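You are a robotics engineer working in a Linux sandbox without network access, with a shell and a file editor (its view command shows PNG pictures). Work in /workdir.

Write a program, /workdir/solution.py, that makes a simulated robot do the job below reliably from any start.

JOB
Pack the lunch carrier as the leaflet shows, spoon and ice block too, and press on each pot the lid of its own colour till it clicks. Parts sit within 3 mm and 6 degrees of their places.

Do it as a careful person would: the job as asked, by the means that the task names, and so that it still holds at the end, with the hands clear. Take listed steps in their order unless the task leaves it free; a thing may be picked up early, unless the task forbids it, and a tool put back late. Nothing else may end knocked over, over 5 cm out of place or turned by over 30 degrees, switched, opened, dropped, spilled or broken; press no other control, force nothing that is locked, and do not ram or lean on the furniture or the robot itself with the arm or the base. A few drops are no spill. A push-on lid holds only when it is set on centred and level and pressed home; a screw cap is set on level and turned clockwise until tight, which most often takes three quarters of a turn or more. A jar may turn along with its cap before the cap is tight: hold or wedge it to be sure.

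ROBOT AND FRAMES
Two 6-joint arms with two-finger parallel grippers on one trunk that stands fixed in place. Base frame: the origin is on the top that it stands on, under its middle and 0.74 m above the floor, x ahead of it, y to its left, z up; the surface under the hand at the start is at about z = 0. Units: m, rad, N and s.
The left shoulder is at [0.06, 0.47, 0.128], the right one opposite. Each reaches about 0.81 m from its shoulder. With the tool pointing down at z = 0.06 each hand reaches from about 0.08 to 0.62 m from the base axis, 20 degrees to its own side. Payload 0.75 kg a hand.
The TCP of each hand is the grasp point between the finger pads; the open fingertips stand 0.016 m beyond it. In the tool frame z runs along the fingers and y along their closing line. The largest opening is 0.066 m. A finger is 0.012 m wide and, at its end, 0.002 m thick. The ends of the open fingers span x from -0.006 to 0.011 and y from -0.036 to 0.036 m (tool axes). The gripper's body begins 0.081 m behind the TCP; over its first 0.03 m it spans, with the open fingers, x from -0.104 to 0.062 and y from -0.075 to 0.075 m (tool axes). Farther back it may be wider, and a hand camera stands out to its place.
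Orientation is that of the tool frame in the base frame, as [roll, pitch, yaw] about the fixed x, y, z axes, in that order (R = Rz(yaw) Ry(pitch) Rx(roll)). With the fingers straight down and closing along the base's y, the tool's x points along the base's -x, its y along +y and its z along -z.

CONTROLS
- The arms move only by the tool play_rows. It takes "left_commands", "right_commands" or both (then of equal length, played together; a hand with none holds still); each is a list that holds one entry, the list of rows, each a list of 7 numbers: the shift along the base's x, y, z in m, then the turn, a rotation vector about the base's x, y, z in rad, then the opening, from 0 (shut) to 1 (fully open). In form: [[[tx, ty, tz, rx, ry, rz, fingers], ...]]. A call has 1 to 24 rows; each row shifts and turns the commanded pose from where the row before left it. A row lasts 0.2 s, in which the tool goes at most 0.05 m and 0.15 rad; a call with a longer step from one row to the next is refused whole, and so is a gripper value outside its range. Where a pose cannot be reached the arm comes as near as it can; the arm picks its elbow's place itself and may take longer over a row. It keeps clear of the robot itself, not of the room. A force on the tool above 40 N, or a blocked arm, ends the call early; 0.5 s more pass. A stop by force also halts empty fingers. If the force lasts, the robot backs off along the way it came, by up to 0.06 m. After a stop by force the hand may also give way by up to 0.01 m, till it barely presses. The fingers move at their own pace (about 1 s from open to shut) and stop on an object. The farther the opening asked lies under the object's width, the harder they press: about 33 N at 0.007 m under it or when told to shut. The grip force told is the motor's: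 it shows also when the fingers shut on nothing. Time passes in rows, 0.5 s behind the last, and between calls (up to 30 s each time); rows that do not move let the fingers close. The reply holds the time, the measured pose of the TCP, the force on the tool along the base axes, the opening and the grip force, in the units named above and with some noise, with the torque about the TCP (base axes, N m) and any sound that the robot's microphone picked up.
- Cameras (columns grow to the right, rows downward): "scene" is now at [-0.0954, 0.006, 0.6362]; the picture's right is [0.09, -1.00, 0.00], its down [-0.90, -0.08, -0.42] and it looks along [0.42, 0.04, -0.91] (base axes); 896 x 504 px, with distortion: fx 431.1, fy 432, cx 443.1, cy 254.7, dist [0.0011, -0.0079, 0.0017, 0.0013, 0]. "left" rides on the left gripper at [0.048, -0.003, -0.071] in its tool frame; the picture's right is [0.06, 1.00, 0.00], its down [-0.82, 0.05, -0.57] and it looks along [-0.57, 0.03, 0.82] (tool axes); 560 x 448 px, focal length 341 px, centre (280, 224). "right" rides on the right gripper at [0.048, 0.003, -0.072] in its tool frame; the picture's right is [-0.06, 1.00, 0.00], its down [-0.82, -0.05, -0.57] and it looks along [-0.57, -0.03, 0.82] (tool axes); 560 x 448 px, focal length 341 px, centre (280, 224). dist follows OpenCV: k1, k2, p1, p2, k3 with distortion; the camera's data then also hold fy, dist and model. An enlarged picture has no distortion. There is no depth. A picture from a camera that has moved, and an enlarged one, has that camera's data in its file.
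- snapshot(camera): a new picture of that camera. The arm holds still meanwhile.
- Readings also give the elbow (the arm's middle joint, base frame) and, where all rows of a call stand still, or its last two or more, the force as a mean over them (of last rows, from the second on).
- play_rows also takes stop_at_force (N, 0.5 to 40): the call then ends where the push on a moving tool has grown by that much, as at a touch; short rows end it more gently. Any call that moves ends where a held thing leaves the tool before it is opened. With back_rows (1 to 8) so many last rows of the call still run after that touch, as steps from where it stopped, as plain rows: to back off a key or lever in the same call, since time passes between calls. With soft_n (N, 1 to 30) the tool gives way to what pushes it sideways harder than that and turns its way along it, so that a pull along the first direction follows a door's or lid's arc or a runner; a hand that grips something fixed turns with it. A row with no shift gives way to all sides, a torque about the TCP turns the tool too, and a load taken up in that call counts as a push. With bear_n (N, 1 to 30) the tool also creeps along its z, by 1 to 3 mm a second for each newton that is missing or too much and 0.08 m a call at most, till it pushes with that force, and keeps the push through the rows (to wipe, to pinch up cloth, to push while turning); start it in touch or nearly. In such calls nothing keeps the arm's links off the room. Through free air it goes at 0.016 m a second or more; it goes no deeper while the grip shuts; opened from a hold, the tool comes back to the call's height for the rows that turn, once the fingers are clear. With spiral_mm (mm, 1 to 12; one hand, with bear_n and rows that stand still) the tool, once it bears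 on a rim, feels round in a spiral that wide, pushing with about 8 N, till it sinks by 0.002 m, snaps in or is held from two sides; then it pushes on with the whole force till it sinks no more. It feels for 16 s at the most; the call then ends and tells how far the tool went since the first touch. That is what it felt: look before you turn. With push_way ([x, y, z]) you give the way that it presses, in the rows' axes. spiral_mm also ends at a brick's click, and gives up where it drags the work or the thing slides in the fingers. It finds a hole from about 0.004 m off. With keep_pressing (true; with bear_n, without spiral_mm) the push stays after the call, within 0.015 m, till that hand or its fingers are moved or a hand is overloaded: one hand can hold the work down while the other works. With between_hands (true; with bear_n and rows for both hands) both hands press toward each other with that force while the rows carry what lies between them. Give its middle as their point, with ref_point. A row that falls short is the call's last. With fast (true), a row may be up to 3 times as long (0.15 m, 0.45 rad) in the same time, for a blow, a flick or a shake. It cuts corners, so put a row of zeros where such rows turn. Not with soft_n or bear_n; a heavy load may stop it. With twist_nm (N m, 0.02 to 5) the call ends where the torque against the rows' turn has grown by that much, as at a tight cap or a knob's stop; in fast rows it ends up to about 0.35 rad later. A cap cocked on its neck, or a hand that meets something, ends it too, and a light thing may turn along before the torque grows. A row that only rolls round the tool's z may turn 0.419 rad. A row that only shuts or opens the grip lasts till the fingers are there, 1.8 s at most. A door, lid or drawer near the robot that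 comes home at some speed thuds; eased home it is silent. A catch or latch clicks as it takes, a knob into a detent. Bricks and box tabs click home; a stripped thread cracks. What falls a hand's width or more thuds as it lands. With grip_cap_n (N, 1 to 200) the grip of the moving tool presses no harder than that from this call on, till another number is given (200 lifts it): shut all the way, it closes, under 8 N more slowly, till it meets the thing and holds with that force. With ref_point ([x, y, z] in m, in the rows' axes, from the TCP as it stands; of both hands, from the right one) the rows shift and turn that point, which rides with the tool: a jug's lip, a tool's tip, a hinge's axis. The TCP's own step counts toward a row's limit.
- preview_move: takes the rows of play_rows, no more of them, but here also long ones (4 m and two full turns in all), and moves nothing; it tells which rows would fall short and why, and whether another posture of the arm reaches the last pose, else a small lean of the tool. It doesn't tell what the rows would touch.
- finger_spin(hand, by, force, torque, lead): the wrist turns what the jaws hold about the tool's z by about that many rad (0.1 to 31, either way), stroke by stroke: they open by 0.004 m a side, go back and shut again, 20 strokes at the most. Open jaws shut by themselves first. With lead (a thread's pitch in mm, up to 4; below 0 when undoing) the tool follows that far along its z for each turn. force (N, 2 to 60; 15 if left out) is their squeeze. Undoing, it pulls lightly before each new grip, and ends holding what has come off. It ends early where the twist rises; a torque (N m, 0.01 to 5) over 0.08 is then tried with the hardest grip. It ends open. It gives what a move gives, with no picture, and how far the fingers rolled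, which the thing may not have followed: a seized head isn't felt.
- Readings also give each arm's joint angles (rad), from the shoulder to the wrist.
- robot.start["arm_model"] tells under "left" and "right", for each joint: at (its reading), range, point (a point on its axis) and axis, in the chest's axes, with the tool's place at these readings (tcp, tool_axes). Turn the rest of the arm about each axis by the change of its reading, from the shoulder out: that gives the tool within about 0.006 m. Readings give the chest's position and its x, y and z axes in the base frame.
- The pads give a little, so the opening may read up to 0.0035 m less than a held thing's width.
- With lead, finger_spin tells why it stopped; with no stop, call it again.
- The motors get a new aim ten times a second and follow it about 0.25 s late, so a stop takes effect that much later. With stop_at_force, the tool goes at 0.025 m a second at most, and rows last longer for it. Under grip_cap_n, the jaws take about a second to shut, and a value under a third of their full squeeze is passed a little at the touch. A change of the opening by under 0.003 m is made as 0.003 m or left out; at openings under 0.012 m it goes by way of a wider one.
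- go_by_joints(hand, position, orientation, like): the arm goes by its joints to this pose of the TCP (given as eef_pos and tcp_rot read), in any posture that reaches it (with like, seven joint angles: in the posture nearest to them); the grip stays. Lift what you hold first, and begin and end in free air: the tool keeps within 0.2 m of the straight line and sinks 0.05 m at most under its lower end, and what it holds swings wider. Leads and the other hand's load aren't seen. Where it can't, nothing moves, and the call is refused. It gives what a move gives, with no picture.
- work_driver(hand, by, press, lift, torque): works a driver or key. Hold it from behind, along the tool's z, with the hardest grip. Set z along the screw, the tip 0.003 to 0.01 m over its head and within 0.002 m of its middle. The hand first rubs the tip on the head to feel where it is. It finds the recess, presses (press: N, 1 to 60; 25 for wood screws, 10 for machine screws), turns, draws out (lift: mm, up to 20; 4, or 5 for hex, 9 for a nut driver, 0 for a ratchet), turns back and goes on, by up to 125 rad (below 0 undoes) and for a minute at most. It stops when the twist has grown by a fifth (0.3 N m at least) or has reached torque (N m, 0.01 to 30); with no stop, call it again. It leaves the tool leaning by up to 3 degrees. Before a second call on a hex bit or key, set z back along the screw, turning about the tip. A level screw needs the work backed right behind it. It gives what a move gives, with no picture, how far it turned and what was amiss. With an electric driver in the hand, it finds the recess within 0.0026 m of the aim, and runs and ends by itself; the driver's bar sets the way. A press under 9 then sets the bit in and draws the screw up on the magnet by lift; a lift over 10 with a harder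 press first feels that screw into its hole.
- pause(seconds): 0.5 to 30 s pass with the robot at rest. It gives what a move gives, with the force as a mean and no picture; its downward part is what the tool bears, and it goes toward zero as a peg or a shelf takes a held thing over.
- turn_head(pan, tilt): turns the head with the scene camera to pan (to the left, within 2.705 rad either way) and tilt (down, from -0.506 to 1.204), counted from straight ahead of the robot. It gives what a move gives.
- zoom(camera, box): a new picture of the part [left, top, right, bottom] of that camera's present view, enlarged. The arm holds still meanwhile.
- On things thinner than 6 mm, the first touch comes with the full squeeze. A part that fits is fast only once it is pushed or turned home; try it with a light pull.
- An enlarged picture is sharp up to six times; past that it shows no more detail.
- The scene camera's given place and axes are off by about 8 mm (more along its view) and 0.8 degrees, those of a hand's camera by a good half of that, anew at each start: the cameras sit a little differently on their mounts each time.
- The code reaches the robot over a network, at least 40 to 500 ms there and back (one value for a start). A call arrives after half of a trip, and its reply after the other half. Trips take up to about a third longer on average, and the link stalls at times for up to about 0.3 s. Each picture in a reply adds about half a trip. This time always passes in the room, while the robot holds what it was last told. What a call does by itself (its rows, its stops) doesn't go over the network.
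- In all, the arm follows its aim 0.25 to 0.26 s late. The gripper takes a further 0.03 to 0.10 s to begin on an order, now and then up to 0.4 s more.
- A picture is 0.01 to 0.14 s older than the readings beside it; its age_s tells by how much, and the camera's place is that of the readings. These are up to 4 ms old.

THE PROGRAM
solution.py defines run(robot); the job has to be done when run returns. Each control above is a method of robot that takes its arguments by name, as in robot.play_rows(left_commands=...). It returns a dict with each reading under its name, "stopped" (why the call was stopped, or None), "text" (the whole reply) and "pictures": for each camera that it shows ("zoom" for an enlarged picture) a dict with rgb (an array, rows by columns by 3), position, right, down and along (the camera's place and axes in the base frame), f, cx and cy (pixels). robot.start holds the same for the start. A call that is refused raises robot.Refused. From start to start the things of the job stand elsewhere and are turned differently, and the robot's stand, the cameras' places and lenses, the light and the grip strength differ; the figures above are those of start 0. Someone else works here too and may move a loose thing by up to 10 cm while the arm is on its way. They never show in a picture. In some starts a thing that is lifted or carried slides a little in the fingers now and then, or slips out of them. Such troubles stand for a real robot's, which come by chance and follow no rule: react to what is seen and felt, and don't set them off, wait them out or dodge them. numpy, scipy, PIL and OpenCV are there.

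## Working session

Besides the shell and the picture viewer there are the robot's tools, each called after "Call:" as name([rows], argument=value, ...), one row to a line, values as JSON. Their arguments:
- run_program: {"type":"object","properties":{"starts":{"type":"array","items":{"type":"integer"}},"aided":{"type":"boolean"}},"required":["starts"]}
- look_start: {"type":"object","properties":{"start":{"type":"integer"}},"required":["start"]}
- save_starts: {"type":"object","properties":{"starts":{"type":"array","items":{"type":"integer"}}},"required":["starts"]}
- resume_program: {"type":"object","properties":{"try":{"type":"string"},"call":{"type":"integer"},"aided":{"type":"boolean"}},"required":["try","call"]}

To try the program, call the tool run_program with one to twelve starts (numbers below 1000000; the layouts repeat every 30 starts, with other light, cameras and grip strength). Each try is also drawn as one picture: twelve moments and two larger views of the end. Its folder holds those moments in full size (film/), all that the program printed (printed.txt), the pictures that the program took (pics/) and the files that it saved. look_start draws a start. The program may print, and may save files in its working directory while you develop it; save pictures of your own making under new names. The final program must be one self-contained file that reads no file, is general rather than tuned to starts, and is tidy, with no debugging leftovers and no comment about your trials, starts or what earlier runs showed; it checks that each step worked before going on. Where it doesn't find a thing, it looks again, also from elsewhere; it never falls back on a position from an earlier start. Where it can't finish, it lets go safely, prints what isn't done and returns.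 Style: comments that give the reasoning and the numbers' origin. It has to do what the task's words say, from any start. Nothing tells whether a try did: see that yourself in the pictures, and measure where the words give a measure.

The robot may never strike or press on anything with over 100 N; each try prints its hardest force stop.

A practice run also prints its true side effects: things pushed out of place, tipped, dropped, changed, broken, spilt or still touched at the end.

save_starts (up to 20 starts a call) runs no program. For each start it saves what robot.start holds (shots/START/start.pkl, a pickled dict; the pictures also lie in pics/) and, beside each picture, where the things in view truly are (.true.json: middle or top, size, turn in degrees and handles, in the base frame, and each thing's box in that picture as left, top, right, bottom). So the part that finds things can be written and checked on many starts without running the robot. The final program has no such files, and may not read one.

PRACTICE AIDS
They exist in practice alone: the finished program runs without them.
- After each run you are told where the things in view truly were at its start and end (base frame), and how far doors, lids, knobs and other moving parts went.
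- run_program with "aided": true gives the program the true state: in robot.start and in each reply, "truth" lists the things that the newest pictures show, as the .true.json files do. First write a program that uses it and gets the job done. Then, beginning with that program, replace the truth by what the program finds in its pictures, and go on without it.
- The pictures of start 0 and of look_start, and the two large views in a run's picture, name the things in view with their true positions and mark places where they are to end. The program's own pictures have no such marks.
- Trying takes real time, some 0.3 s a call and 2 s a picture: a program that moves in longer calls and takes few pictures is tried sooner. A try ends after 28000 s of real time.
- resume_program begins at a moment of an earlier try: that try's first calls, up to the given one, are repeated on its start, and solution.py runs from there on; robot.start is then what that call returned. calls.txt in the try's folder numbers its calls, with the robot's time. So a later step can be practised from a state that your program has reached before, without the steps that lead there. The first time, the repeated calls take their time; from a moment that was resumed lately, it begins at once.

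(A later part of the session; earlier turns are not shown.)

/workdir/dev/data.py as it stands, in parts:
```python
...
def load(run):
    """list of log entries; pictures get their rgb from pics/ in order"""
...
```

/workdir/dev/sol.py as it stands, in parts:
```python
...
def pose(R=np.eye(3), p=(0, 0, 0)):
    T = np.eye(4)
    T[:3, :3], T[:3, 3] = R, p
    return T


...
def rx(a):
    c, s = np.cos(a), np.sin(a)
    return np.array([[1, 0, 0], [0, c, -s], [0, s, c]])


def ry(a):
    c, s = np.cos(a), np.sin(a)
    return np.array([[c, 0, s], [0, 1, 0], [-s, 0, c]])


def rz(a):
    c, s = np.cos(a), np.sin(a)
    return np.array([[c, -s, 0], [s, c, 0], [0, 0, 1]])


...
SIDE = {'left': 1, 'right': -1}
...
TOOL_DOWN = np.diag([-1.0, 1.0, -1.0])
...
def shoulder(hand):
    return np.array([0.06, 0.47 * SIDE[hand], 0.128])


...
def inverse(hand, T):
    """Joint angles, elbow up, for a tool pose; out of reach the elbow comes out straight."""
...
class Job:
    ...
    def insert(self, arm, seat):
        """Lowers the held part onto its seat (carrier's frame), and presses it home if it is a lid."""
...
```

```bash
cd /workdir; cat dev/devtail.py dev/build.py dev/off.py dev/t_log.py dev/resume.py dev/show2.py dev/ed.py; ls; ls runs 2>/dev/null | tail -20
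```

```text
import pickle as _pk, time as _tm, traceback as _tb, copy as _cp
_LOG=[]; _N=[0]; _TXT=open('dev.txt','w'); _PIC=[0]; _JOB=[None]; _TRUTH={}
np.set_printoptions(suppress=True,linewidth=200)
def _state():
    j=_JOB[0]
    if j is None or not hasattr(j,'parts'): return None
    s={k:v for k,v in j.__dict__.items() if k not in ('robot','arms','calibration','parts','held','grasp')}
    s['grasp']=tuple(j.grasp) if j.grasp else None; s['held']=j.parts.index(j.held) if j.held else None
    s['parts']=[{k:v for k,v in p.__dict__.items() if k!='shape'} for p in j.parts]; s['x'],s['P']=j.calibration.x,j.calibration.P
    s['arms']={h:{k:v for k,v in a.__dict__.items() if k not in ('robot','calibration')} for h,a in j.arms.items()}
    return _cp.deepcopy(s)
def dev(kind,*a):
    if kind=='say': _TXT.write(f'[{_N[0]}] '+' '.join(str(x) for x in a)+'\n')
    elif kind=='mark': _LOG.append(('mark',_N[0],a[0],_state()))
    elif kind=='move':
        h,dq,miss,n,st,F=a; _LOG.append(('move',_N[0],)+a)
        _TXT.write(f'[{_N[0]}]   mv {h[0]} n{n} dq {np.round(dq*1e3).astype(int)} miss {np.round(miss[:3]*1e3,1)} {np.round(miss[3:]*1e3).astype(int)} F {F} {"STOP" if st else ""}\n')
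    elif kind=='fit':
        name,v,mem,f,bl,exp=a; e=untwist(inv(exp)@f.pose)
        P,n,c=visible_outline(v,mem,f.pose,list(bl)) if f.count else (np.zeros((0,3)),0,0)
        _LOG.append(('fit',_N[0],name,v.pic,v.pixels(apply(f.pose,P)).astype(np.float32),f.share,f.count,f.pose,exp))
        _TXT.write(f'[{_N[0]}]   fit {name} pic{v.pic} {f.share:.2f} n{f.count} d {np.round(e[:3]*1e3,1) if f.count else ""} {np.round(e[3:]*1e3).astype(int) if f.count else ""}\n')
    _TXT.flush()
_View=View.__init__
def _vi(self,*a,**k):
    _View(self,*a,**k); self.pic=_PIC[0]
    _LOG.append(('view',_N[0],self.pic,self.camera,{x:y for x,y in a[1].items() if x!='rgb'},self.width,_state()))
View.__init__=_vi
_Job=Job.__init__
def _ji(self,*a): _Job(self,*a); _JOB[0]=self
Job.__init__=_ji
def restore(j,s):
    s=_cp.deepcopy(s); j.calibration.x,j.calibration.P=s.pop('x'),s.pop('P'); j.parts=[]
    for d in s.pop('parts'):
        p=Part(d['kind'],d['colour'],d['well']); p.__dict__.update(d); j.parts.append(p)
    h=s.pop('held'); j.held=None if h is None else j.parts[h]; g=s.pop('grasp'); j.grasp=Grasp(*g) if g else None
    for h,d in s.pop('arms').items(): j.arms[h].__dict__.update(d)
    j.__dict__.update(s); return j
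class _Robot:
    def __init__(s,r): s.r=r; s.start=r.start; s.Refused=r.Refused; _LOG.append(('start',0,s.strip(r.start)))
    def strip(s,r):
        r=dict(r); r['pictures']={k:{a:b for a,b in v.items() if a!='rgb'} for k,v in r.get('pictures',{}).items()}
        T=r.get('truth') or []
        for t in (T['things'] if isinstance(T,dict) else T):
            now=np.r_[np.array(t['centre'])*1e3,t.get('yaw',0),t.get('tilt',0)]; old=_TRUTH.get(t['name'])
            if old is not None and np.abs(now-old).max()>.9: _TXT.write(f'[{_N[0]}]   TRUE {t["name"]} {np.round(now).astype(int)}\n')
            _TRUTH[t['name']]=now
        r.pop('truth',None) if not T else None
        return r
    def __getattr__(s,name):
        def f(**k):
            _N[0]+=1; r=getattr(s.r,name)(**k); _PIC[0]+=len(r.get('pictures',{})); _LOG.append(('call',_N[0],name,k,s.strip(r)))
            for l in r['text'].splitlines():
                if not l.startswith(('left','right','clock','chest','head','stops so','truth')) and name=='play_rows': _TXT.write(f'[{_N[0]}]   TEXT {l[:260].replace("; the commanded pose now lies on the row","#").split("#")[0]}\n')
            return r
        return f
_run=run
def run(robot):
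    t=_tm.time(); c=_tm.process_time()
    try: _run(_Robot(robot))
    except Exception:
        _TXT.write(_tb.format_exc()); print(_tb.format_exc()[-600:])
    finally:
        _pk.dump(_LOG,open('log.pkl','wb')); _TXT.close(); print('real',round(_tm.time()-t),'cpu',round(_tm.process_time()-c),'pics',_PIC[0])
import glob,sys
def build(dev=True,out='/workdir/solution.py',tail=None):
    src=''.join(open(f).read() for f in sorted(glob.glob('/workdir/src/p*.py')))
    if not dev: src=''.join(l for l in src.splitlines(True) if '#DEV' not in l)
    if dev: src+='\n\n'+open('/workdir/dev/devtail.py').read()
    if tail: src+='\n\n'+open(tail).read()
    open(out,'w').write(src.rstrip('\n')+'\n')
if __name__=='__main__':
    build('final' not in sys.argv,tail=next((a for a in sys.argv[1:] if a.endswith('.py')),None))
    build(False,'/workdir/dev/sol.py')
"""offline access to logged views with the job's state"""
import sys,os; sys.path.insert(0,'/workdir/dev')
import build; os.makedirs('/tmp/off',exist_ok=True); build.build(True,'/tmp/off/sold.py'); os.chdir('/tmp/off'); sys.path.insert(0,'/tmp/off')
import sold; from sold import *
import pickle,cv2
from show import rundir,files
from mont import mont
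class Run:
    def __init__(s,name):
        s.name=name; s.d=rundir(name); s.L=pickle.load(open(s.d+'/log.pkl','rb')); s.fs=files(s.d)
        s.views={e[2]:e for e in s.L if e[0]=='view'}; s.fits={}
        for e in s.L:
            if e[0]=='fit': s.fits.setdefault(e[3],[]).append(e)
        s.calls={e[1]:e for e in s.L if e[0]=='call'}
    def truth(s,k):
        T=s.calls[s.views[k][1]][4].get('truth') or []
        return {t['name']:t for t in (T['things'] if isinstance(T,dict) else T)}
    def at(s,k):
        _,n,pic,cam,meta,width,state=s.views[k]
        class R: start=s.L[0][2]
        j=restore(Job(R()),state); sold._PIC[0]=k
        v=View(cam,dict(meta,rgb=cv2.imread(s.fs[k-1])[...,::-1].copy()),width)
        if cam!='scene': v.hide_fingers(j.calibration.mount(cam))
        sold._LOG.clear(); return j,v
def lastfits(): return [e for e in sold._LOG if e[0]=='fit']
def draw(v,w=420,text=''):
    im=np.uint8(np.clip(v.rgb,0,255))[...,::-1].copy(); sc=w/im.shape[1]; im=cv2.resize(im,None,fx=sc,fy=sc,interpolation=cv2.INTER_AREA); last={e[2]:e for e in lastfits()}
    for j,e in enumerate(last.values()):
        col=[(255,255,0),(255,0,255),(0,255,0)][j%3]
        for p in e[4][::2]:
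            if np.abs(p).max()<5000: cv2.circle(im,tuple(np.round(((p+.5)*sc-.5)*16).astype(int)),12,col,-1,cv2.LINE_AA,4)
        if j<4: cv2.putText(im,f'{e[2]} {e[5]:.2f}',(34,14+14*j),0,.42,col,1)
    cv2.putText(im,str(v.pic),(2,14),0,.45,(0,255,255),1); cv2.putText(im,text,(2,im.shape[0]-6),0,.45,(0,255,255),1); return im
def show(ims,cols=4): mont(ims,cols,out='/workdir/dev/a.png')
"""re-run the hand-camera measurements of logged runs against the truth"""
import sys; sys.path.insert(0,'/workdir/dev')
from off import *
import glob,collections
NAME={'orange pot':'carrot pot','green pot':'pea pot','purple pot':'plum pot','yellow pot':'mango pot','red pot':'beetroot pot','blue ice block':'ice block','pink spoon':'feeding spoon'}
def tname(p): return NAME.get(str(p),f'{p.colour} pot lid')
def centre(p,T): return apply(T,[[-.0258,0,.006] if p.kind=='spoon' else [0,0,height_of(p.kind)/2]])[0]
def truth_at(r,k):
    t={}
    for n in range(max(1,r.views[k][1]-3),r.views[k][1]+1):
        T=r.calls[n][4].get('truth') or [] if n in r.calls else []
        t.update({x['name']:x for x in (T['things'] if isinstance(T,dict) else T)})
    return t
if __name__=='__main__':
  S=collections.defaultdict(list)
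  for d in sorted(glob.glob('/workdir/runs/'+sys.argv[1]+'*')):
    r=Run(d.split('/')[-1]); last=(-9,None)
    for k,fs in r.fits.items():
        if r.views[k][3]=='scene': continue
        for kind in sys.argv[2:]:
            e=[e for e in fs if (e[2].startswith('held') if kind=='held' else e[2]=='carrier' if kind=='carrier' else e[2].split()[0] in HUES)]
            if not e: continue
            j,v=r.at(k); tr=truth_at(r,k); tag=f'{r.name[-2:]}:{k}'
            if kind=='carrier':
                if j.held:
                    try: j.see_held(v)
                    except Trouble: pass
                n=j.see_carrier(v); f=lastfits()[-1]; dd=untwist(inv(f[8])@f[7]); S[kind].append((f[5],n,np.hypot(*dd[:2])*1e3))
                if n and (np.hypot(*dd[:2])>.003 or f[5]<.6): print(tag,'carrier',f'{f[5]:.2f} n{f[6]}',np.round(dd*1e3,1),'old',round(e[-1][5],2))
                continue
            p=next(p for p in j.parts if e[0][2].endswith(str(p)))
            if kind=='held':
                if k-last[0]==1: j.in_hand=last[1]
                try: j.see_held(v); ok=True
                except Trouble: ok=False
                last=k,j.in_hand; T=j.calibration.camera(v)@inv(j.calibration.mount(v.camera))@j.in_hand
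            else: ok=j.see_loose(v,p); T=p.pose
            f=lastfits()[-1]; t=tr.get(tname(p))
            if not t: continue
            c=tr['lunch carrier']; err=(apply(inv(j.calibration.carrier()),centre(p,T))-apply(inv(flat(*c['centre'][:2],np.radians(c['yaw']))),t['centre']))*1e3; dt=np.degrees(lean_of(T))-t['tilt']; S[kind+p.kind].append((f[5],*err,dt))
            if not ok or f[5]<.7 or abs(dt)>2.2 or (kind=='held' and np.hypot(*err[:2])>3.5 and np.linalg.norm((T-j.calibration.carrier())[:2,3])<.13): print(tag,kind,p,ok,f'{f[5]:.2f} n{f[6]}',np.round(err,1),round(dt,1))
  for k,a in S.items(): a=np.array(a); print(k,len(a),'p5',np.round(np.percentile(a,5,axis=0),2),'med',np.round(np.median(a,0),2),'p95',np.round(np.percentile(a,95,axis=0),2))
"""resume.py RUN CALL [exp.py] : solution.py that restores the job's state logged at CALL (a mark, else a view) and goes on"""
import sys; sys.path.insert(0,'/workdir/dev')
import pickle,base64,build
from show import rundir
L=pickle.load(open(rundir(sys.argv[1])+'/log.pkl','rb')); n=int(sys.argv[2])
st=[e[-1] for e in L if e[0]=='mark' and e[1]==n] or [e[-1] for e in L if e[0]=='view' and e[1]==n]
start=next((e[2] for e in L if e[0]=='start0'),L[0][2])
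blob=base64.b64encode(pickle.dumps((start,st[-1]))).decode()
t=f'''
import base64 as _b64
def _run(robot):
    robot.start,s=_pk.loads(_b64.b64decode("{blob}")); _LOG.append(('start0',0,robot.start))
    job=restore(Job(robot),s); experiment(job)
def experiment(job): job.do()
'''+(open(sys.argv[3]).read() if len(sys.argv)>3 else '')
open('/tmp/tail.py','w').write(t); build.build(True,tail='/tmp/tail.py')
"""show2.py cols width RUN:pic,pic ... (several runs)"""
import sys,subprocess; sys.path.insert(0,'/workdir/dev')
import pickle,cv2,numpy as np
from show import rundir,files
from mont import mont
ims=[]; w=int(sys.argv[2])
for a in sys.argv[3:]:
    run,ks=a.split(':'); d=rundir(run if '_' not in run or 'start' in run else run.replace('_','_start')); L=pickle.load(open(d+'/log.pkl','rb')); fs=files(d)
    for k in map(int,ks.split(',')):
        im=cv2.imread(fs[k-1]); sc=w/im.shape[1]; im=cv2.resize(im,None,fx=sc,fy=sc,interpolation=cv2.INTER_AREA if sc<1 else cv2.INTER_CUBIC); last={}
        for e in L:
            if e[0]=='fit' and e[3]==k and (e[2] not in last or e[2]=='carrier' or e[5]>last[e[2]][5]): last[e[2]]=e
        for j,e in enumerate(last.values()):
            col=[(255,255,0),(255,0,255),(0,255,0)][j%3]
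            for p in e[4][::2]:
                if np.abs(p).max()<5000: cv2.circle(im,tuple(np.round(((p+.5)*sc-.5)*16).astype(int)),12,col,-1,cv2.LINE_AA,4)
            if j<3: cv2.putText(im,f'{e[2]} {e[5]:.2f}',(4,14+14*j),0,.42,col,1)
        cv2.putText(im,f'{run}:{k}',(2,im.shape[0]-6),0,.45,(0,255,255),1); ims.append(im)
mont(ims,int(sys.argv[1]),out='/workdir/dev/a.png')
def sub(path,pairs):
    path='/workdir/src/'+path; s=open(path).read()
    for a,b in pairs:
        assert s.count(a)==1,(path,s.count(a),a[:60])
        s=s.replace(a,b)
    open(path,'w').write(s)
def between(path,a,b,new):
    path='/workdir/src/'+path; s=open(path).read(); i=s.index(a); j=s.index(b,i) if b else len(s); open(path,'w').write(s[:i]+new+s[j:])
dev
pics
runs
shots
solution.py
src
start0
002_start1
004_start0
005_start0
005_start4
006_start4
007_start4
008_start4
009_start4
010_start1
010_start4
011_start1
012_start1
012_start2
012_start3
012_start5
012_start6
012_start7
```

View /workdir/start0/pics/000_scene.png

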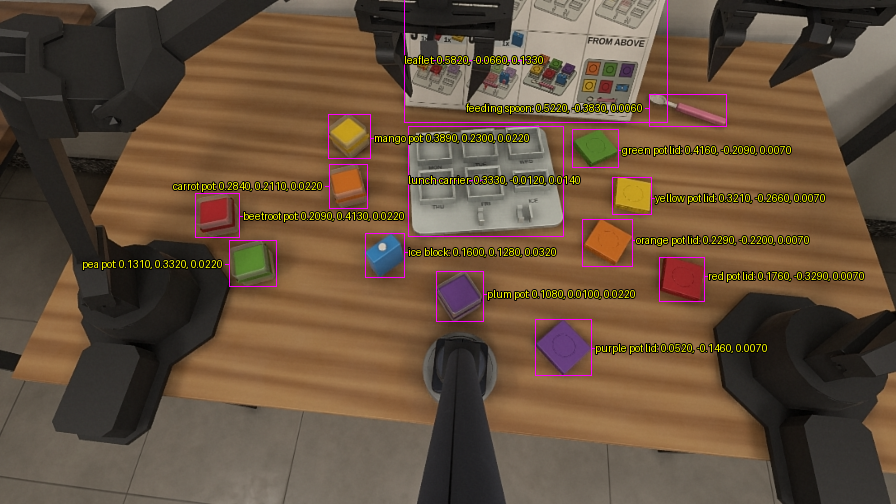

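```bash
cd /workdir; ls runs/012_start7 runs/012_start7/film; cat runs/012_start7/printed.txt | tail -20; nproc; grep -v "  mv \|TEXT\|TRUE" runs/012_start7/dev.txt | sed -n 1,70p | cut -c1-150
```

```text
runs/012_start7:
calls.txt
dev.txt
film
film.png
log.pkl
pics
printed.txt
solution.py

runs/012_start7/film:
00_0s.png
01_22s.png
02_79s.png
03_106s.png
04_138s.png
05_165s.png
06_228s.png
07_284s.png
08_353s.png
09_441s.png
10_575s.png
11_659s.png
the yellow pot is not where it was
the carrier is not where it was
the carrier is not where it was
the carrier is not where it was
The carrier is packed.
real 522 cpu 20 pics 91
2
[4]   fit carrier pic1 0.87 n244 d [-4.5  3.1  6.4] [-8 -6 84]
[4]   fit carrier pic1 0.38 n92 d [ 4.7 -2.2  3. ] [-3 -3 77]
[4]   fit carrier pic1 0.87 n244 d [-4.5  3.1  6.4] [-8 -6 84]
[4]   fit leaflet pic1 1.00 n54 d [-13.5  -2.5  -0.4] [  0   1 -37]
[5] plan ['orange', 'green', 'purple', 'yellow', 'red'] [0.65 0.47 0.37 0.67 0.56] [0. 0. 0. 0. 0.]
[5] survey 0 True []
[5] MOVE orange pot left 1.26 -15 [ 0.294 -0.097  0.01 ]
[7]   fit fingers pic3 1.00 n104 d [-0.3  1.6 -0.4] [ 1 -3 -1]
[7]   fit carrier pic3 0.97 n564 d [ 4.  -6.2 -2.2] [-42 -24 -34]
[9]   fit fingers pic4 0.93 n98 d [0.  0.  0.1] [ 1 -1  1]
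[9]   fit carrier pic4 0.98 n655 d [-0.4 -0.5 -0.5] [ 0 -2  0]
[11]   fit fingers pic5 0.98 n102 d [ 0.  0. -0.] [ 1 -1  0]
[11]   fit carrier pic5 0.99 n627 d [ 0.1 -0.3  0.1] [-1  1  0]
[13]   fit orange pot pic6 0.92 n181 d [-3.3 -0.9  0.4] [  0   3 -34]
[17]   fit orange pot pic7 0.98 n258 d [ 0.6 -0.1 -0.9] [ 1 -3  2]
[19] picked orange pot 0.049 [ -1.   -2.1   2.6 -12.    6.3  -2. ]
[22]   fit held orange pot pic8 0.93 n270 d [-0.4 -0.  -0.1] [-1 11  1]
[22]   fit carrier pic8 0.99 n128 d [-0.7 -0.8 -0.3] [ 2  0 -2]
[24]   fit held orange pot pic9 0.96 n269 d [-0. -0. -0.] [0 1 0]
[24]   fit carrier pic9 1.00 n132 d [-0.1 -0.  -0.2] [0 0 2]
[25] hover [ 0.3 -0.2 -2.5 -5.4 -4.9  2.9]
[26] down [ -0.2   0.8 -22.2   2.   -0.6   3.5] [-1.7  1.3 -1. ]
[27] down [ 5.7 -7.9  0.  58.1 14.3 23.9] [-2.  -0.1  6.2]
[30]   fit carrier pic10 0.17 n46 d [-0.4  0.  -0.1] [ 2 -1  3]
[30]   fit carrier pic10 0.95 n301 d [ 6.5  2.1 -0.2] [  1   0 -17]
[30]   fit packed orange pot pic10 0.99 n185 d [ 0.8  0.4 -0.1] [-7  1  1]
[30] packed orange pot [ 0.8  0.4 -0.1 -7.5  1.4  1.3]
[30] MOVE green pot left 0.37 0 [ 0.274 -0.013  0.01 ]
[33]   fit green pot pic11 0.84 n98 d [-2.8 -1.7 -1.2] [ 0  2 33]
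[36]   fit green pot pic12 0.68 n116 d [1.4 0.8 1.2] [10  0 -2]
[38] picked green pot 0.049 [0.7 0.3 0.5 3.4 0.5 0.1]
[41]   fit held green pot pic13 0.99 n164 d [-0.3  0.6  0.3] [15 -3  3]
[41]   fit carrier pic13 1.00 n213 d [ 0.   0.1 -0.4] [1 1 1]
[43]   fit held green pot pic14 0.89 n148 d [ 0.  -0.1 -0.1] [-1  0  0]
[43]   fit carrier pic14 0.98 n159 d [ 0.1 -0.1  0.1] [1 1 0]
[45] hover [-0.4 -0.6  1.   0.5  0.2  3.4]
[47] down [  0.9  -1.3  -0.  -11.   -5.7  -3.2] [ 1.7 -7.1  5.5]
[47] down [  0.9  -1.3  -0.  -11.   -5.7  -3.2] [ 1.7 -7.1  5.5]
[50]   fit carrier pic15 0.94 n366 d [ 0.2  0.1 -0. ] [ 0  1 -1]
[50]   fit packed green pot pic15 0.96 n124 d [ 0.   0.3 -1.8] [-4  4  4]
[50] packed green pot [ 0.   0.3 -1.8 -3.6  3.6  4.4]
[50] MOVE purple pot left 0.24 0 [0.259 0.066 0.01 ]
[52]   fit purple pot pic16 0.95 n112 d [0.3 0.9 0.9] [  2   4 -80]
[55]   fit purple pot pic17 0.90 n155 d [-0.2 -1.4  0.4] [1 6 1]
[57] picked purple pot 0.049 [ 2.6  0.1  3.7  2.1 -8.2 -2.5]
[60]   fit held purple pot pic18 0.90 n204 d [ 0.3 -0.  -0.3] [ 0 -8  0]
[60]   fit carrier pic18 0.99 n269 d [-0.1  0.1  0.1] [0 2 1]
[62]   fit held purple pot pic19 0.89 n197 d [ 0.1 -0.  -0.1] [ 0 -2  0]
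[62]   fit carrier pic19 0.96 n303 d [-0.  -0.3 -0.1] [1 1 0]
[65] hover [ 0.6 -0.5  1.3 -5.7 -3.3 -3.1]
[67] down [ 0.4 -0.5  0.8 -2.5 -2.5  6.4] [-0.7  1.3 -0.4]
[67] down [ 0.4 -0.5  0.8 -2.5 -2.5  6.4] [-0.7  1.3 -0.4]
[70]   fit carrier pic20 0.89 n389 d [-0.1  0.1  0.4] [0 2 0]
[70]   fit packed purple pot pic20 0.99 n126 d [ 0.   0.1 -1.7] [-5  1 -5]
[70] packed purple pot [ 0.   0.1 -1.7 -4.6  1.  -5. ]
[70] MOVE yellow pot left 1.58 -22 [ 0.369 -0.075  0.01 ]
[72]   fit yellow pot pic21 0.00 n0 d  
[72] TROUBLE the yellow pot is not where it was
[75]   fit carrier pic22 0.74 n154 d [0.5 0.2 0.4] [-2 -3  0]
[75] survey 0 True []
[75] MOVE yellow pot left 1.6 -22 [ 0.369 -0.075  0.01 ]
[77]   fit yellow pot pic23 0.89 n161 d [-0.2  2.3  0.9] [  0   0 -54]
[80]   fit yellow pot pic24 0.95 n236 d [ 0.6 -0.3  0.4] [ 1 -1  3]
[82] picked yellow pot 0.049 [ 0.9  1.2  2.1 -1.5 -0.   4. ]
[85]   fit held yellow pot pic25 0.94 n271 d [-0.   0.1 -0. ] [-8  0  0]
[85]   fit carrier pic25 0.59 n23 d [-0.1 -0.3  0.3] [-2  1  1]
[85]   fit carrier pic25 0.59 n22 d [-0.4 -0.3  0.3] [-1  0 -1]
[85] TROUBLE the carrier is not where it was
[88]   fit carrier pic26 0.75 n155 d [0.1 0.1 0.1] [-1 -1  0]
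[88] survey 0 True []
```

```bash
cd /workdir; grep -n "^\[2[3-8]\]" runs/012_start7/dev.txt | cut -c1-330; echo; grep -h "STOP" runs/012*/dev.txt | wc -l; python - <<'E'
import pickle,glob,numpy as np,sys
np.set_printoptions(suppress=True,linewidth=200,precision=1)
for d in sorted(glob.glob('runs/012*')):
    L=pickle.load(open(d+'/log.pkl','rb')); prev=None
    out=[]
    for e in L:
        if e[0]=='call':
            k=e[3]; r=e[4]
            if e[2]=='play_rows' and 'stop_at_force' in k and r['stopped']:
                h='left' if 'left_commands' in k else 'right'
                rows=np.array(k[h+'_commands'][0]); dz=(r[h+'_eef_pos'][2]-prev[h+'_eef_pos'][2])*1e3
                if dz>-0.5*abs(rows[:,2].sum()*1e3): out.append(f"{e[1]}:cmd{rows[:,2].sum()*1e3:.0f} got{dz:.1f} F{prev[h+'_contact_force']}->{r[h+'_contact_force']}")
            if 'left_eef_pos' in r: prev=r
    print(d); print('\n'.join(out[:14]))
E
```

```text
34:[23]   TRUE carrot pot [ 291  -94   46 -168    2]
35:[23]   mv l n4 dq [  0 -15 -33   9  22  -2] miss [ 2.6 -2.6 19.6] [-20 -18   1] F [  5.3 -14.2  -0.7] 
36:[24]   fit held orange pot pic9 0.96 n269 d [-0. -0. -0.] [0 1 0]
37:[24]   fit carrier pic9 1.00 n132 d [-0.1 -0.  -0.2] [0 0 2]
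38:[25]   TRUE carrot pot [ 293  -96   55 -168    1]
39:[25]   mv l n3 dq [-1 -8  4  3 -3 -4] miss [ 0.3 -0.2  3.5] [-5 -5  3] F [ 2.3 -6.7 -3.6] 
40:[25] hover [ 0.3 -0.2 -2.5 -5.4 -4.9  2.9]
41:[26]   TRUE carrot pot [ 294  -97   55 -168    1]
42:[26]   TEXT stopped in row 2 (left hand): the force on the tool changed by as much as was asked
43:[26]   mv l n9 dq [  0  12  62   1 -72   0] miss [ -0.2   0.8 -25.2] [ 2 -1  4] F [-1.7  1.3 -1. ] STOP
44:[26] down [ -0.2   0.8 -22.2   2.   -0.6   3.5] [-1.7  1.3 -1. ]
45:[27]   TRUE lunch carrier [332   1  14 102   0]
46:[27]   TRUE carrot pot [ 288  -89   32 -169    1]
47:[27]   TEXT the left tool went since the first touch: [-0.006, 0.0069, -0.0003]
48:[27] down [ 5.7 -7.9  0.  58.1 14.3 23.9] [-2.  -0.1  6.2]
49:[28]   TRUE carrot pot [ 288  -89   32 -169    0]

175
runs/012_start1
32:cmd-7 got0.0 F[2.9, 3.2, 2.5]->[0.4, 0.6, -0.1]
58:cmd-10 got-0.2 F[0.6, 2.2, 0.0]->[0.5, -2.3, 0.6]
81:cmd-6 got0.0 F[-0.2, -1.1, 2.0]->[-0.8, -0.6, 0.6]
97:cmd-16 got-0.2 F[-0.7, 2.3, -1.6]->[0.6, -2.1, 0.7]
123:cmd-6 got0.0 F[-0.9, -0.2, 0.4]->[0.1, -0.2, -0.7]
146:cmd-9 got-0.1 F[1.3, -2.2, 0.5]->[3.0, -3.1, 0.3]
166:cmd-3 got0.4 F[0.1, 5.2, -0.9]->[-0.2, 6.9, -1.9]
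189:cmd-11 got-0.1 F[-1.7, -1.4, 0.8]->[-0.6, -0.6, 0.6]
210:cmd-1 got0.1 F[1.3, 2.0, 5.9]->[2.7, 2.9, 3.2]
252:cmd-33 got-14.3 F[6.3, 5.9, -0.5]->[2.8, 2.6, 0.5]
278:cmd-7 got0.1 F[-1.8, -1.6, -0.3]->[-4.1, -2.6, -1.1]
307:cmd-21 got-2.6 F[-2.4, -4.1, 0.1]->[-4.1, -6.8, -1.0]
308:cmd-23 got-2.7 F[-4.1, -6.8, -1.0]->[-3.5, -4.2, -1.5]
309:cmd-21 got-2.1 F[-3.5, -4.2, -1.5]->[-2.9, -5.4, -1.0]
runs/012_start2
28:cmd-29 got-10.8 F[0.4, -1.6, 0.1]->[-2.7, 2.9, -2.9]
29:cmd-20 got0.2 F[-2.7, 2.9, -2.9]->[-2.7, 2.2, -2.2]
37:cmd-38 got-0.2 F[1.2, -2.3, -3.2]->[-3.9, 4.3, -1.4]
59:cmd-8 got-0.2 F[-0.9, 1.2, 0.0]->[3.2, -5.0, 5.1]
100:cmd-11 got-0.1 F[-0.8, 0.8, 1.0]->[-0.8, 1.8, 0.2]
122:cmd-12 got0.0 F[-0.6, 2.3, -0.7]->[-1.6, 1.2, -0.8]
148:cmd-15 got-0.3 F[-0.9, -5.6, -1.0]->[0.2, 1.1, -0.2]
177:cmd-30 got-10.8 F[-0.8, 1.0, -2.0]->[-0.2, 1.1, -1.7]
204:cmd-34 got-13.2 F[2.9, -4.2, 1.1]->[-2.9, 5.0, -0.8]
205:cmd-15 got-2.0 F[-2.9, 5.0, -0.8]->[-1.6, 2.5, 2.4]
235:cmd-36 got-13.4 F[6.7, 9.5, -0.7]->[-0.5, -0.6, -1.4]
236:cmd-17 got-2.2 F[-0.5, -0.6, -1.4]->[-4.1, -5.2, -0.7]
269:cmd-8 got-0.2 F[-0.4, 0.4, 1.0]->[1.8, 1.4, 0.6]
288:cmd-10 got-0.1 F[0.1, 3.5, 2.5]->[1.3, 10.6, 4.6]
runs/012_start3
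31:cmd-9 got-0.1 F[5.4, -6.0, 5.9]->[4.4, -6.7, 5.9]
47:cmd-13 got0.0 F[-0.4, 4.0, -1.4]->[-1.4, 2.8, -0.2]
79:cmd-6 got-0.1 F[1.1, 1.8, 1.8]->[2.5, 2.3, 3.6]
100:cmd-7 got0.0 F[-0.6, 0.1, 1.0]->[0.2, 1.7, -0.9]
119:cmd-40 got-19.2 F[4.2, -9.1, -0.9]->[2.8, -5.1, 3.3]
120:cmd-7 got0.0 F[2.8, -5.1, 3.3]->[2.6, -6.1, 6.1]
141:cmd-8 got-0.1 F[-0.4, 0.2, -2.7]->[0.4, 0.2, 0.5]
160:cmd-34 got-4.9 F[4.5, 4.6, 1.5]->[-6.4, -8.7, -1.7]
161:cmd-23 got-7.0 F[-6.4, -8.7, -1.7]->[-1.1, -2.3, -2.3]
193:cmd-30 got-12.8 F[7.0, 7.3, -0.5]->[-0.1, -0.1, 4.7]
252:cmd-29 got-10.0 F[4.6, 6.8, 1.4]->[-2.5, -3.7, -0.5]
253:cmd-14 got0.0 F[-2.5, -3.7, -0.5]->[-0.9, -2.0, 1.0]
280:cmd-35 got-15.0 F[0.5, 1.7, 1.0]->[-0.8, -0.5, -0.6]
281:cmd-10 got-0.4 F[-0.8, -0.5, -0.6]->[0.1, 0.2, 3.1]
runs/012_start5
29:cmd-40 got-18.0 F[-0.6, 1.0, -3.2]->[0.7, -0.1, 1.1]
30:cmd-8 got0.0 F[0.7, -0.1, 1.1]->[1.4, -1.7, 0.7]
51:cmd-1 got0.0 F[1.3, -0.4, 5.9]->[0.4, -1.1, 0.8]
73:cmd-44 got-13.5 F[-1.8, 2.1, -2.9]->[-2.2, 3.7, -1.7]
74:cmd-13 got-3.8 F[-2.2, 3.7, -1.7]->[2.0, -4.2, 0.7]
75:cmd-14 got-0.1 F[2.0, -4.2, 0.7]->[3.1, -2.7, 1.6]
96:cmd-8 got-0.3 F[-0.9, 0.1, -0.4]->[1.4, -2.4, 0.9]
114:cmd-7 got0.9 F[-2.0, 2.8, -2.1]->[-3.0, 5.2, -2.0]
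147:cmd-22 got-1.5 F[0.3, 0.6, 2.0]->[-4.0, -5.2, -0.8]
148:cmd-25 got-0.1 F[-4.0, -5.2, -0.8]->[-6.9, -9.5, -1.2]
182:cmd-7 got-0.4 F[0.3, 0.3, 1.7]->[3.5, 1.5, 2.4]
206:cmd-7 got0.0 F[0.6, 1.0, 0.6]->[3.6, 1.7, 0.1]
230:cmd-7 got-0.3 F[1.0, 1.8, 0.9]->[4.2, 2.9, 0.0]
252:cmd-24 got-6.9 F[-4.0, -5.7, -1.0]->[-3.3, -5.1, -0.5]
runs/012_start6
27:cmd-2 got-0.7 F[1.0, -0.5, 2.3]->[2.8, -8.1, 4.7]
47:cmd-8 got-0.1 F[-1.5, 2.6, -1.0]->[0.2, -0.3, 0.7]
66:cmd-38 got-17.9 F[0.3, 0.1, -3.5]->[-0.3, 0.5, 1.5]
67:cmd-11 got-0.1 F[-0.3, 0.5, 1.5]->[-0.6, 0.3, 2.1]
93:cmd-10 got-0.3 F[-1.9, -3.5, -2.3]->[-2.0, -3.8, -2.1]
115:cmd-10 got-0.1 F[-3.4, 3.1, -0.9]->[0.4, -0.6, 1.1]
135:cmd-13 got0.0 F[-1.4, -3.5, 0.2]->[-1.2, -2.5, 2.1]
186:cmd-38 got-16.7 F[5.7, 12.1, 0.3]->[-1.7, -2.9, 1.5]
187:cmd-10 got-0.3 F[-1.7, -2.9, 1.5]->[2.2, 4.9, 3.5]
217:cmd-34 got-15.2 F[3.1, 4.2, 0.4]->[-0.6, -1.1, 1.3]
218:cmd-8 got0.1 F[-0.6, -1.1, 1.3]->[1.4, 1.5, 3.9]
252:cmd-24 got-10.6 F[-4.1, 4.7, 0.7]->[-3.0, 5.1, -1.8]
253:cmd-19 got-4.8 F[-3.0, 5.1, -1.8]->[0.8, -1.6, 4.5]
280:cmd-13 got0.6 F[-1.0, -2.8, 0.6]->[-0.9, -4.2, -0.1]
runs/012_start7
26:cmd-48 got-0.6 F[2.3, -6.7, -3.6]->[-1.7, 1.3, -1.0]
47:cmd-13 got-0.2 F[-1.6, 3.0, -1.0]->[1.7, -7.1, 5.5]
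67:cmd-8 got0.0 F[0.5, 0.8, 0.5]->[-0.7, 1.3, -0.4]
93:cmd-8 got-0.2 F[1.2, -1.9, -0.4]->[0.5, -2.0, -0.7]
113:cmd-43 got-3.4 F[-2.7, 3.4, -3.6]->[-4.3, 8.7, -2.0]
114:cmd-28 got-13.2 F[-4.3, 8.7, -2.0]->[3.8, -5.3, 2.9]
134:cmd-8 got-0.7 F[-3.7, 5.8, -3.0]->[-0.9, 2.2, -1.1]
163:cmd-7 got-0.1 F[-2.3, -2.9, -2.6]->[-1.8, -1.3, 0.5]
207:cmd-1 got-0.1 F[0.4, 2.1, 4.8]->[2.3, 4.6, 3.5]
232:cmd-6 got-0.4 F[-3.0, -3.8, -2.3]->[1.5, 1.9, 3.2]
268:cmd-16 got-2.0 F[-4.6, 8.0, -0.1]->[-2.1, 2.1, -0.9]
269:cmd-12 got0.2 F[-2.1, 2.1, -0.9]->[-1.6, 1.8, -1.0]
321:cmd-7 got0.1 F[0.0, 0.0, 0.5]->[3.0, -2.7, 1.1]
345:cmd-6 got-0.1 F[-0.8, 0.8, 0.5]->[0.5, 0.0, 1.5]
```

```bash
cd /workdir; grep -n "^\[\(1[2-9]\|2[0-3]\)\]" runs/012_start7/dev.txt | grep -v TRUE | cut -c1-200; cat dev/lag.py; python - <<'E'
import pickle,glob,numpy as np,sys
np.set_printoptions(suppress=True,linewidth=200,precision=1)
L=pickle.load(open('runs/012_start7/log.pkl','rb'))
for e in L:
    if e[0]=='call' and 19<=e[1]<=26:
        k=e[3]; r=e[4]
        if e[2]=='play_rows':
            rows=np.array(k['left_commands'][0]); print(e[1],len(rows),rows[:,:3].sum(0)*1e3,np.array(r['left_eef_pos'])*1e3,r['left_joint angles'],r['clock'])
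        else: print(e[1],r.keys())
print([e[4]['text'] for e in L if e[0]=='call' and e[1]==23][0][:1500])
E
```

```text
19:[12]   mv l n17 dq [ -2  -1   7   0 -16  -2] miss [-0.9 -0.8 -2. ] [-10   5  -4] F [-1.  -2.4  0.1] 
20:[13]   fit orange pot pic6 0.92 n181 d [-3.3 -0.9  0.4] [  0   3 -34]
21:[14]   mv l n7 dq [-5 -9 -5 -1 -1 -5] miss [-1.7 -2.3  2.7] [-16   3  -1] F [-0.7 -1.4  2.5] 
22:[15]   mv l n1 dq [-7 -7 -1  0 -3 -7] miss [-1.6 -1.5  1.6] [-12   2  -1] F [-0.5 -0.1  3.3] 
23:[16]   mv l n1 dq [ 1 -1 -4 -3  3  3] miss [-0.4 -0.7  1.1] [-1  2  1] F [-1.  -2.3  1.6] 
24:[17]   fit orange pot pic7 0.98 n258 d [ 0.6 -0.1 -0.9] [ 1 -3  2]
25:[18]   mv l n7 dq [ 3 -6 -3 -3 -1  7] miss [-0.2 -1.9  1.7] [-8  5 -2] F [0.2 0.2 1.9] 
27:[19] picked orange pot 0.049 [ -1.   -2.1   2.6 -12.    6.3  -2. ]
29:[20]   mv l n10 dq [-2  3 -3  3  2  5] miss [ 0.1 -0.5  0.3] [ 4 -3 -7] F [ 0.5  0.7 -3.5] 
31:[21]   mv l n14 dq [ -3 -77 125   9 -83   3] miss [-0.4  1.7  8.7] [-29 -22   0] F [-4.4 10.9 -2.8] 
32:[22]   fit held orange pot pic8 0.93 n270 d [-0.4 -0.  -0.1] [-1 11  1]
33:[22]   fit carrier pic8 0.99 n128 d [-0.7 -0.8 -0.3] [ 2  0 -2]
35:[23]   mv l n4 dq [  0 -15 -33   9  22  -2] miss [ 2.6 -2.6 19.6] [-20 -18   1] F [  5.3 -14.2  -0.7] 
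import sys; sys.path.insert(0,'/workdir/dev')
from sol import *; import pickle; from show import rundir
np.set_printoptions(suppress=True,linewidth=200)
def readT(r,h):
    a,b,c=r[h+'_tcp_rot']; return pose(rz(c)@ry(b)@rx(a),r[h+'_eef_pos'])
def series(run,h):
    L=pickle.load(open(rundir(run)+'/log.pkl','rb')); T=readT(L[0][2],h); cmd=pose(TOOL_DOWN,T[:3,3]); out=[]
    for e in L:
        if e[0]!='call' or e[2]!='play_rows' or h+'_commands' not in e[3]: continue
        qs=[inverse(h,cmd)]
        for row in e[3][h+'_commands'][0]:
            cmd=pose(cv2.Rodrigues(np.array(row[3:6]))[0]@cmd[:3,:3],cmd[:3,3]+row[:3]); qs.append(inverse(h,cmd))
        if e[4]['stopped']: break
        out.append((e[1],np.array(qs),inverse(h,readT(e[4],h)),e[4],cmd))
    return out
if __name__=='__main__':
  for h in SIDE:
    for n,qs,q,r,cmd in series(sys.argv[1],h):
        f=lambda v:' '.join(f'{x:4.0f}' for x in v*1e3)
        print(h[0],f'{n:3d} n{len(qs)-2:2d} last',f(qs[-1]-qs[max(0,len(qs)-4)]),'| lag',f(qs[-1]-q),'| xyz',f(cmd[:3,3]-r[h+'_eef_pos']),'| q',q[1:3].round(2))
19 2 [0. 0. 0.] [ 82.4 272.7  38.5] [1.751, -0.232, 0.0, 2.552, -0.36, 0.951, 2.058] 35.2
20 11 [ 0.6 -2.  88.1] [ 83.6 273.8 121.6] [1.749, -0.424, 0.0, 2.386, -0.307, 1.293, 1.95] 37.9
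21 15 [ 209.8 -370.3   -4.9] [293.7 -99.2 112.5] [1.176, 0.949, 0.0, 0.44, 0.014, 1.543, -0.211] 41.6
22 dict_keys(['stopped', 'text', 'taken', 'truth', 'pictures'])
23 5 [ -0.2   1.1 -38.1] [291.1 -95.3  58.4] [1.176, 0.86, 0.0, 0.796, 0.019, 1.255, -0.23] 43.3
24 dict_keys(['stopped', 'text', 'taken', 'truth', 'pictures'])
25 4 [ 3.  -3.8 13.1] [293.5 -97.8  67.5] [1.176, 0.853, 0.0, 0.782, 0.012, 1.257, -0.23] 44.9
26 10 [ -2.    4.7 -48. ] [293.9 -98.8  66.9] [1.176, 0.85, 0.0, 0.791, 0.012, 1.243, -0.23] 46.0
clock: 43.3
left_eef_pos: [0.2911, -0.0953, 0.0584]
left_tcp_rot: [3.107, 0.228, 1.735]
left_contact_force: [5.3, -14.2, -0.7]
left_ft_torque: [0.14, 0.07, 0.01]
left_width: 0.049
left_finger_force: 33.0
left_joint angles: [1.176, 0.86, 0.0, 0.796, 0.019, 1.255, -0.23]
left_elbow: [0.162, 0.224, 0.279]
right_eef_pos: [0.3274, -0.4986, 0.2549]
right_tcp_rot: [3.126, -0.002, 3.033]
right_contact_force: [1.0, -0.6, 1.6]
right_ft_torque: [-0.06, -0.05, 0.0]
right_width: 0.066
right_finger_force: 0.0
right_joint angles: [-0.119, -0.293, 0.0, 1.791, 0.016, 1.648, -0.01]
right_elbow: [0.0301, -0.4659, 0.4322]
left joints allow a turn about the tool's z of: [2.793, -3.142]
chest position: [0.0, -0.0001, 0.1281]
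chest axes: [[1.0, 0.0, 0.0], [0.0, 1.0, 0.0], [0.0, 0.0, 1.0]]
head pan, tilt: [0.0, 1.072]
```

```bash
cd /workdir; cat > /tmp/lag2.py <<'E'
import sys; sys.path.insert(0,'/workdir/dev')
from sol import *; import pickle,glob
np.set_printoptions(suppress=True,linewidth=200)
def readT(r,h):
    a,b,c=r[h+'_tcp_rot']; return pose(rz(c)@ry(b)@rx(a),r[h+'_eef_pos'])
def series(d,h):
    L=pickle.load(open(d+'/log.pkl','rb')); T=readT(L[0][2],h); cmd=pose(TOOL_DOWN,T[:3,3]); out=[]; q0=inverse(h,T)
    for e in L:
        if e[0]!='call' or e[2]!='play_rows' or h+'_commands' not in e[3]: continue
        qs=[inverse(h,cmd)]
        for row in e[3][h+'_commands'][0]:
            cmd=pose(cv2.Rodrigues(np.array(row[3:6]))[0]@cmd[:3,:3],cmd[:3,3]+row[:3]); qs.append(inverse(h,cmd))
        T=readT(e[4],h); q=inverse(h,T)
        if e[4]['stopped'] or 'bear_n' in e[3]: cmd=T; q0=q; continue
        out.append(dict(n=e[1],qs=np.array(qs),q=q,q0=q0,r=e[4],cmd=cmd,T=T,h=h,k=e[3],d=d)); q0=q
    return out
if __name__=='__main__':
    A=[o for d in sorted(glob.glob('/workdir/runs/01[12]*')) for h in SIDE for o in series(d,h)]
    print(len(A))
    import matplotlib; matplotlib.use('Agg'); import matplotlib.pyplot as plt
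    fig,ax=plt.subplots(2,3,figsize=(16,9))
    for o in A:
        qs=o['qs']; mv=np.abs(qs[-1]-qs[0]).max()
        if mv<.01 or o['r'][o['h']+'_contact_force'][2]>9: continue
        r=np.linalg.norm((o['T'][:3,3]-shoulder(o['h']))[:2]); lag=(qs[-1]-o['q'])*1e3
        last=qs[-1]-qs[max(0,len(qs)-4)]; step=np.abs(np.array(o['k'][o['h']+'_commands'][0])[:,:3]).max()
        row=0 if step>.016 else 1
        for j,a in ((1,0),(2,1)):
            ax[row,a].plot(r,lag[j],'.',c='r' if last[j]>.003 else 'b' if last[j]<-.003 else 'g',ms=4)
        ax[row,2].plot(r,(o['cmd'][2,3]-o['T'][2,3])*1e3,'.',c='k',ms=4)
    for a in ax.ravel(): a.grid()
    for a in ax[:,:2].ravel(): a.set_ylim(-70,70)
    plt.tight_layout(); plt.savefig('/workdir/dev/a.png',dpi=75)
E
python /tmp/lag2.py
```

```text
Traceback (most recent call last):
  File "/tmp/lag2.py", line 18, in <module>
    A=[o for d in sorted(glob.glob('/workdir/runs/01[12]*')) for h in SIDE for o in series(d,h)]
                                                                                    ~~~~~~^^^^^
  File "/tmp/lag2.py", line 12, in series
    cmd=pose(cv2.Rodrigues(np.array(row[3:6]))[0]@cmd[:3,:3],cmd[:3,3]+row[:3]); qs.append(inverse(h,cmd))
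             ~~~~~~~~~~~~~^^^^^^^^^^^^^^^^^^^^
cv2.error: OpenCV(4.12.0) /io/opencv/modules/calib3d/src/calibration_base.cpp:151: error: (-210:Unsupported format or combination of formats) The matrices must have 32f or 64f data type in function 'Rodrigues'
```

```bash
cd /workdir; sed -i 's/np.array(row\[3:6\]))/np.array(row[3:6],float))/' /tmp/lag2.py; python /tmp/lag2.py
```

```text
1671Traceback (most recent call last):
  File "/tmp/lag2.py", line 20, in <module>
    import matplotlib; matplotlib.use('Agg'); import matplotlib.pyplot as plt
    ^^^^^^^^^^^^^^^^^
ModuleNotFoundError: No module named 'matplotlib'
```

```bash
cd /workdir; cat > dev/plot.py <<'E'
import cv2,numpy as np
def scatter(pts,xl,yl,title='',w=440,h=330,xt=None,yt=None):
    im=np.full((h,w,3),255,np.uint8); X=lambda x:int(36+(x-xl[0])/(xl[1]-xl[0])*(w-44)); Y=lambda y:int(h-20-(np.clip(y,*yl)-yl[0])/(yl[1]-yl[0])*(h-40))
    for x in np.linspace(*xl,xt or 6): cv2.line(im,(X(x),20),(X(x),h-20),(220,)*3); cv2.putText(im,f'{x:.3g}',(X(x)-10,h-6),0,.35,(0,0,0))
    for y in np.linspace(*yl,yt or 7): cv2.line(im,(36,Y(y)),(w-8,Y(y)),(220,)*3); cv2.putText(im,f'{y:.3g}',(2,Y(y)+4),0,.35,(0,0,0))
    for x,y,c in pts: cv2.circle(im,(X(x),Y(y)),2,{'r':(0,0,220),'b':(220,0,0),'g':(0,160,0),'k':(0,0,0),'m':(200,0,200)}[c],-1)
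    cv2.putText(im,title,(40,14),0,.45,(0,0,0)); return im
def save(rows): cv2.imwrite('/workdir/dev/a.png',np.vstack([np.hstack(r) for r in rows]))
E
python - <<'E'
import sys; sys.path[:0]=['/tmp','/workdir/dev']
from lag2 import *; from plot import *
A=[o for d in sorted(glob.glob('/workdir/runs/01[12]*')) for h in SIDE for o in series(d,h)]
P=[[[],[],[]],[[],[],[]]]
for o in A:
    qs=o['qs']; mv=np.abs(qs-qs[0]).max()
    if mv<.01 or o['r'][o['h']+'_contact_force'][2]>9: continue
    r=np.linalg.norm((o['T'][:3,3]-shoulder(o['h']))[:2]); lag=(qs[-1]-o['q'])*1e3
    last=qs[-1]-qs[max(0,len(qs)-4)]; step=np.abs(np.array(o['k'][o['h']+'_commands'][0])[:,:3]).max()
    row=0 if step>.016 else 1
    for j,a in ((1,0),(2,1)): P[row][a].append((r,lag[j],'r' if last[j]>.003 else 'b' if last[j]<-.003 else 'g'))
    P[row][2].append((r,(o['cmd'][2,3]-o['T'][2,3])*1e3,'k'))
save([[scatter(P[r][a],(.2,.7),(-60,60) if a<2 else (-30,30),['brisk','slow'][r]+' '+['shoulder lag','elbow lag','sag mm'][a]) for a in range(3)] for r in range(2)])
E
```

```text
(no output)
```

View /workdir/dev/a.png

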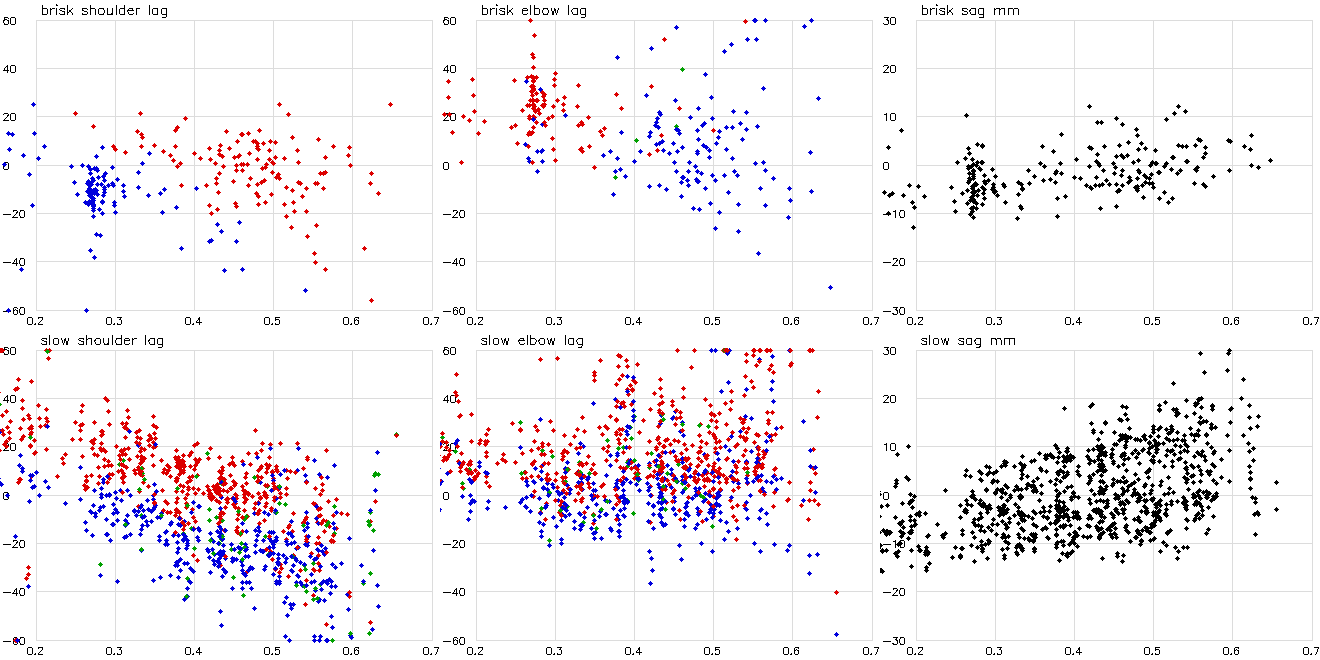

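```bash
cd /workdir; python - <<'E'
import pickle,glob,numpy as np,sys,collections,re
C=collections.Counter()
for d in sorted(glob.glob('runs/012*')):
    L=pickle.load(open(d+'/log.pkl','rb'))
    for e in L:
        if e[0]=='call' and e[2]=='play_rows':
            for l in e[4]['text'].splitlines():
                if not l.startswith(('left','right','clock','chest','head','truth')): C[re.sub(r'left|right','H',re.sub(r'-?[\d.]+','#',l))]+=1
for k,v in C.most_common(): print(v,k[:500])
E
python - <<'E'
import sys; sys.path[:0]=['/tmp','/workdir/dev']
from lag2 import *; from plot import *
# only before the first stop of each arm
P=[[],[],[]]
for d in sorted(glob.glob('/workdir/runs/0*')):
  try: L=pickle.load(open(d+'/log.pkl','rb'))
  except Exception: continue
  if not (isinstance(L,list) and L and L[0][0]=='start') or any(e[0]=='start0' for e in L): continue
  for h in SIDE:
    first=min([e[1] for e in L if e[0]=='call' and e[2]=='play_rows' and h+'_commands' in e[3] and e[4]['stopped']]+[9999])
    for o in series(d,h):
        if o['n']>first: break
        qs=o['qs']; r=np.linalg.norm((o['T'][:3,3]-shoulder(o['h']))[:2]); lag=(qs[-1]-o['q'])*1e3; last=qs[-1]-qs[max(0,len(qs)-4)]
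        for j,a in ((1,0),(2,1)): P[a].append((r,lag[j],'r' if last[j]>.003 else 'b' if last[j]<-.003 else 'g'))
        P[2].append((r,(o['cmd'][2,3]-o['T'][2,3])*1e3,'k'))
save([[scatter(P[a],(.2,.7),(-60,60) if a<2 else (-30,30),['shoulder lag','elbow lag','sag mm'][a]) for a in range(3)]])
E
```

```text
175 stopped in row # (H hand): the force on the tool changed by as much as was asked; the commanded pose now lies on the row's line, as far along as the tool got
27 heard: snap
8 the H tool went since the first touch: [#, #, #]
3 stopped in row # (H hand): it sank and bears again, or is held from two sides; the commanded pose is now the measured one
```

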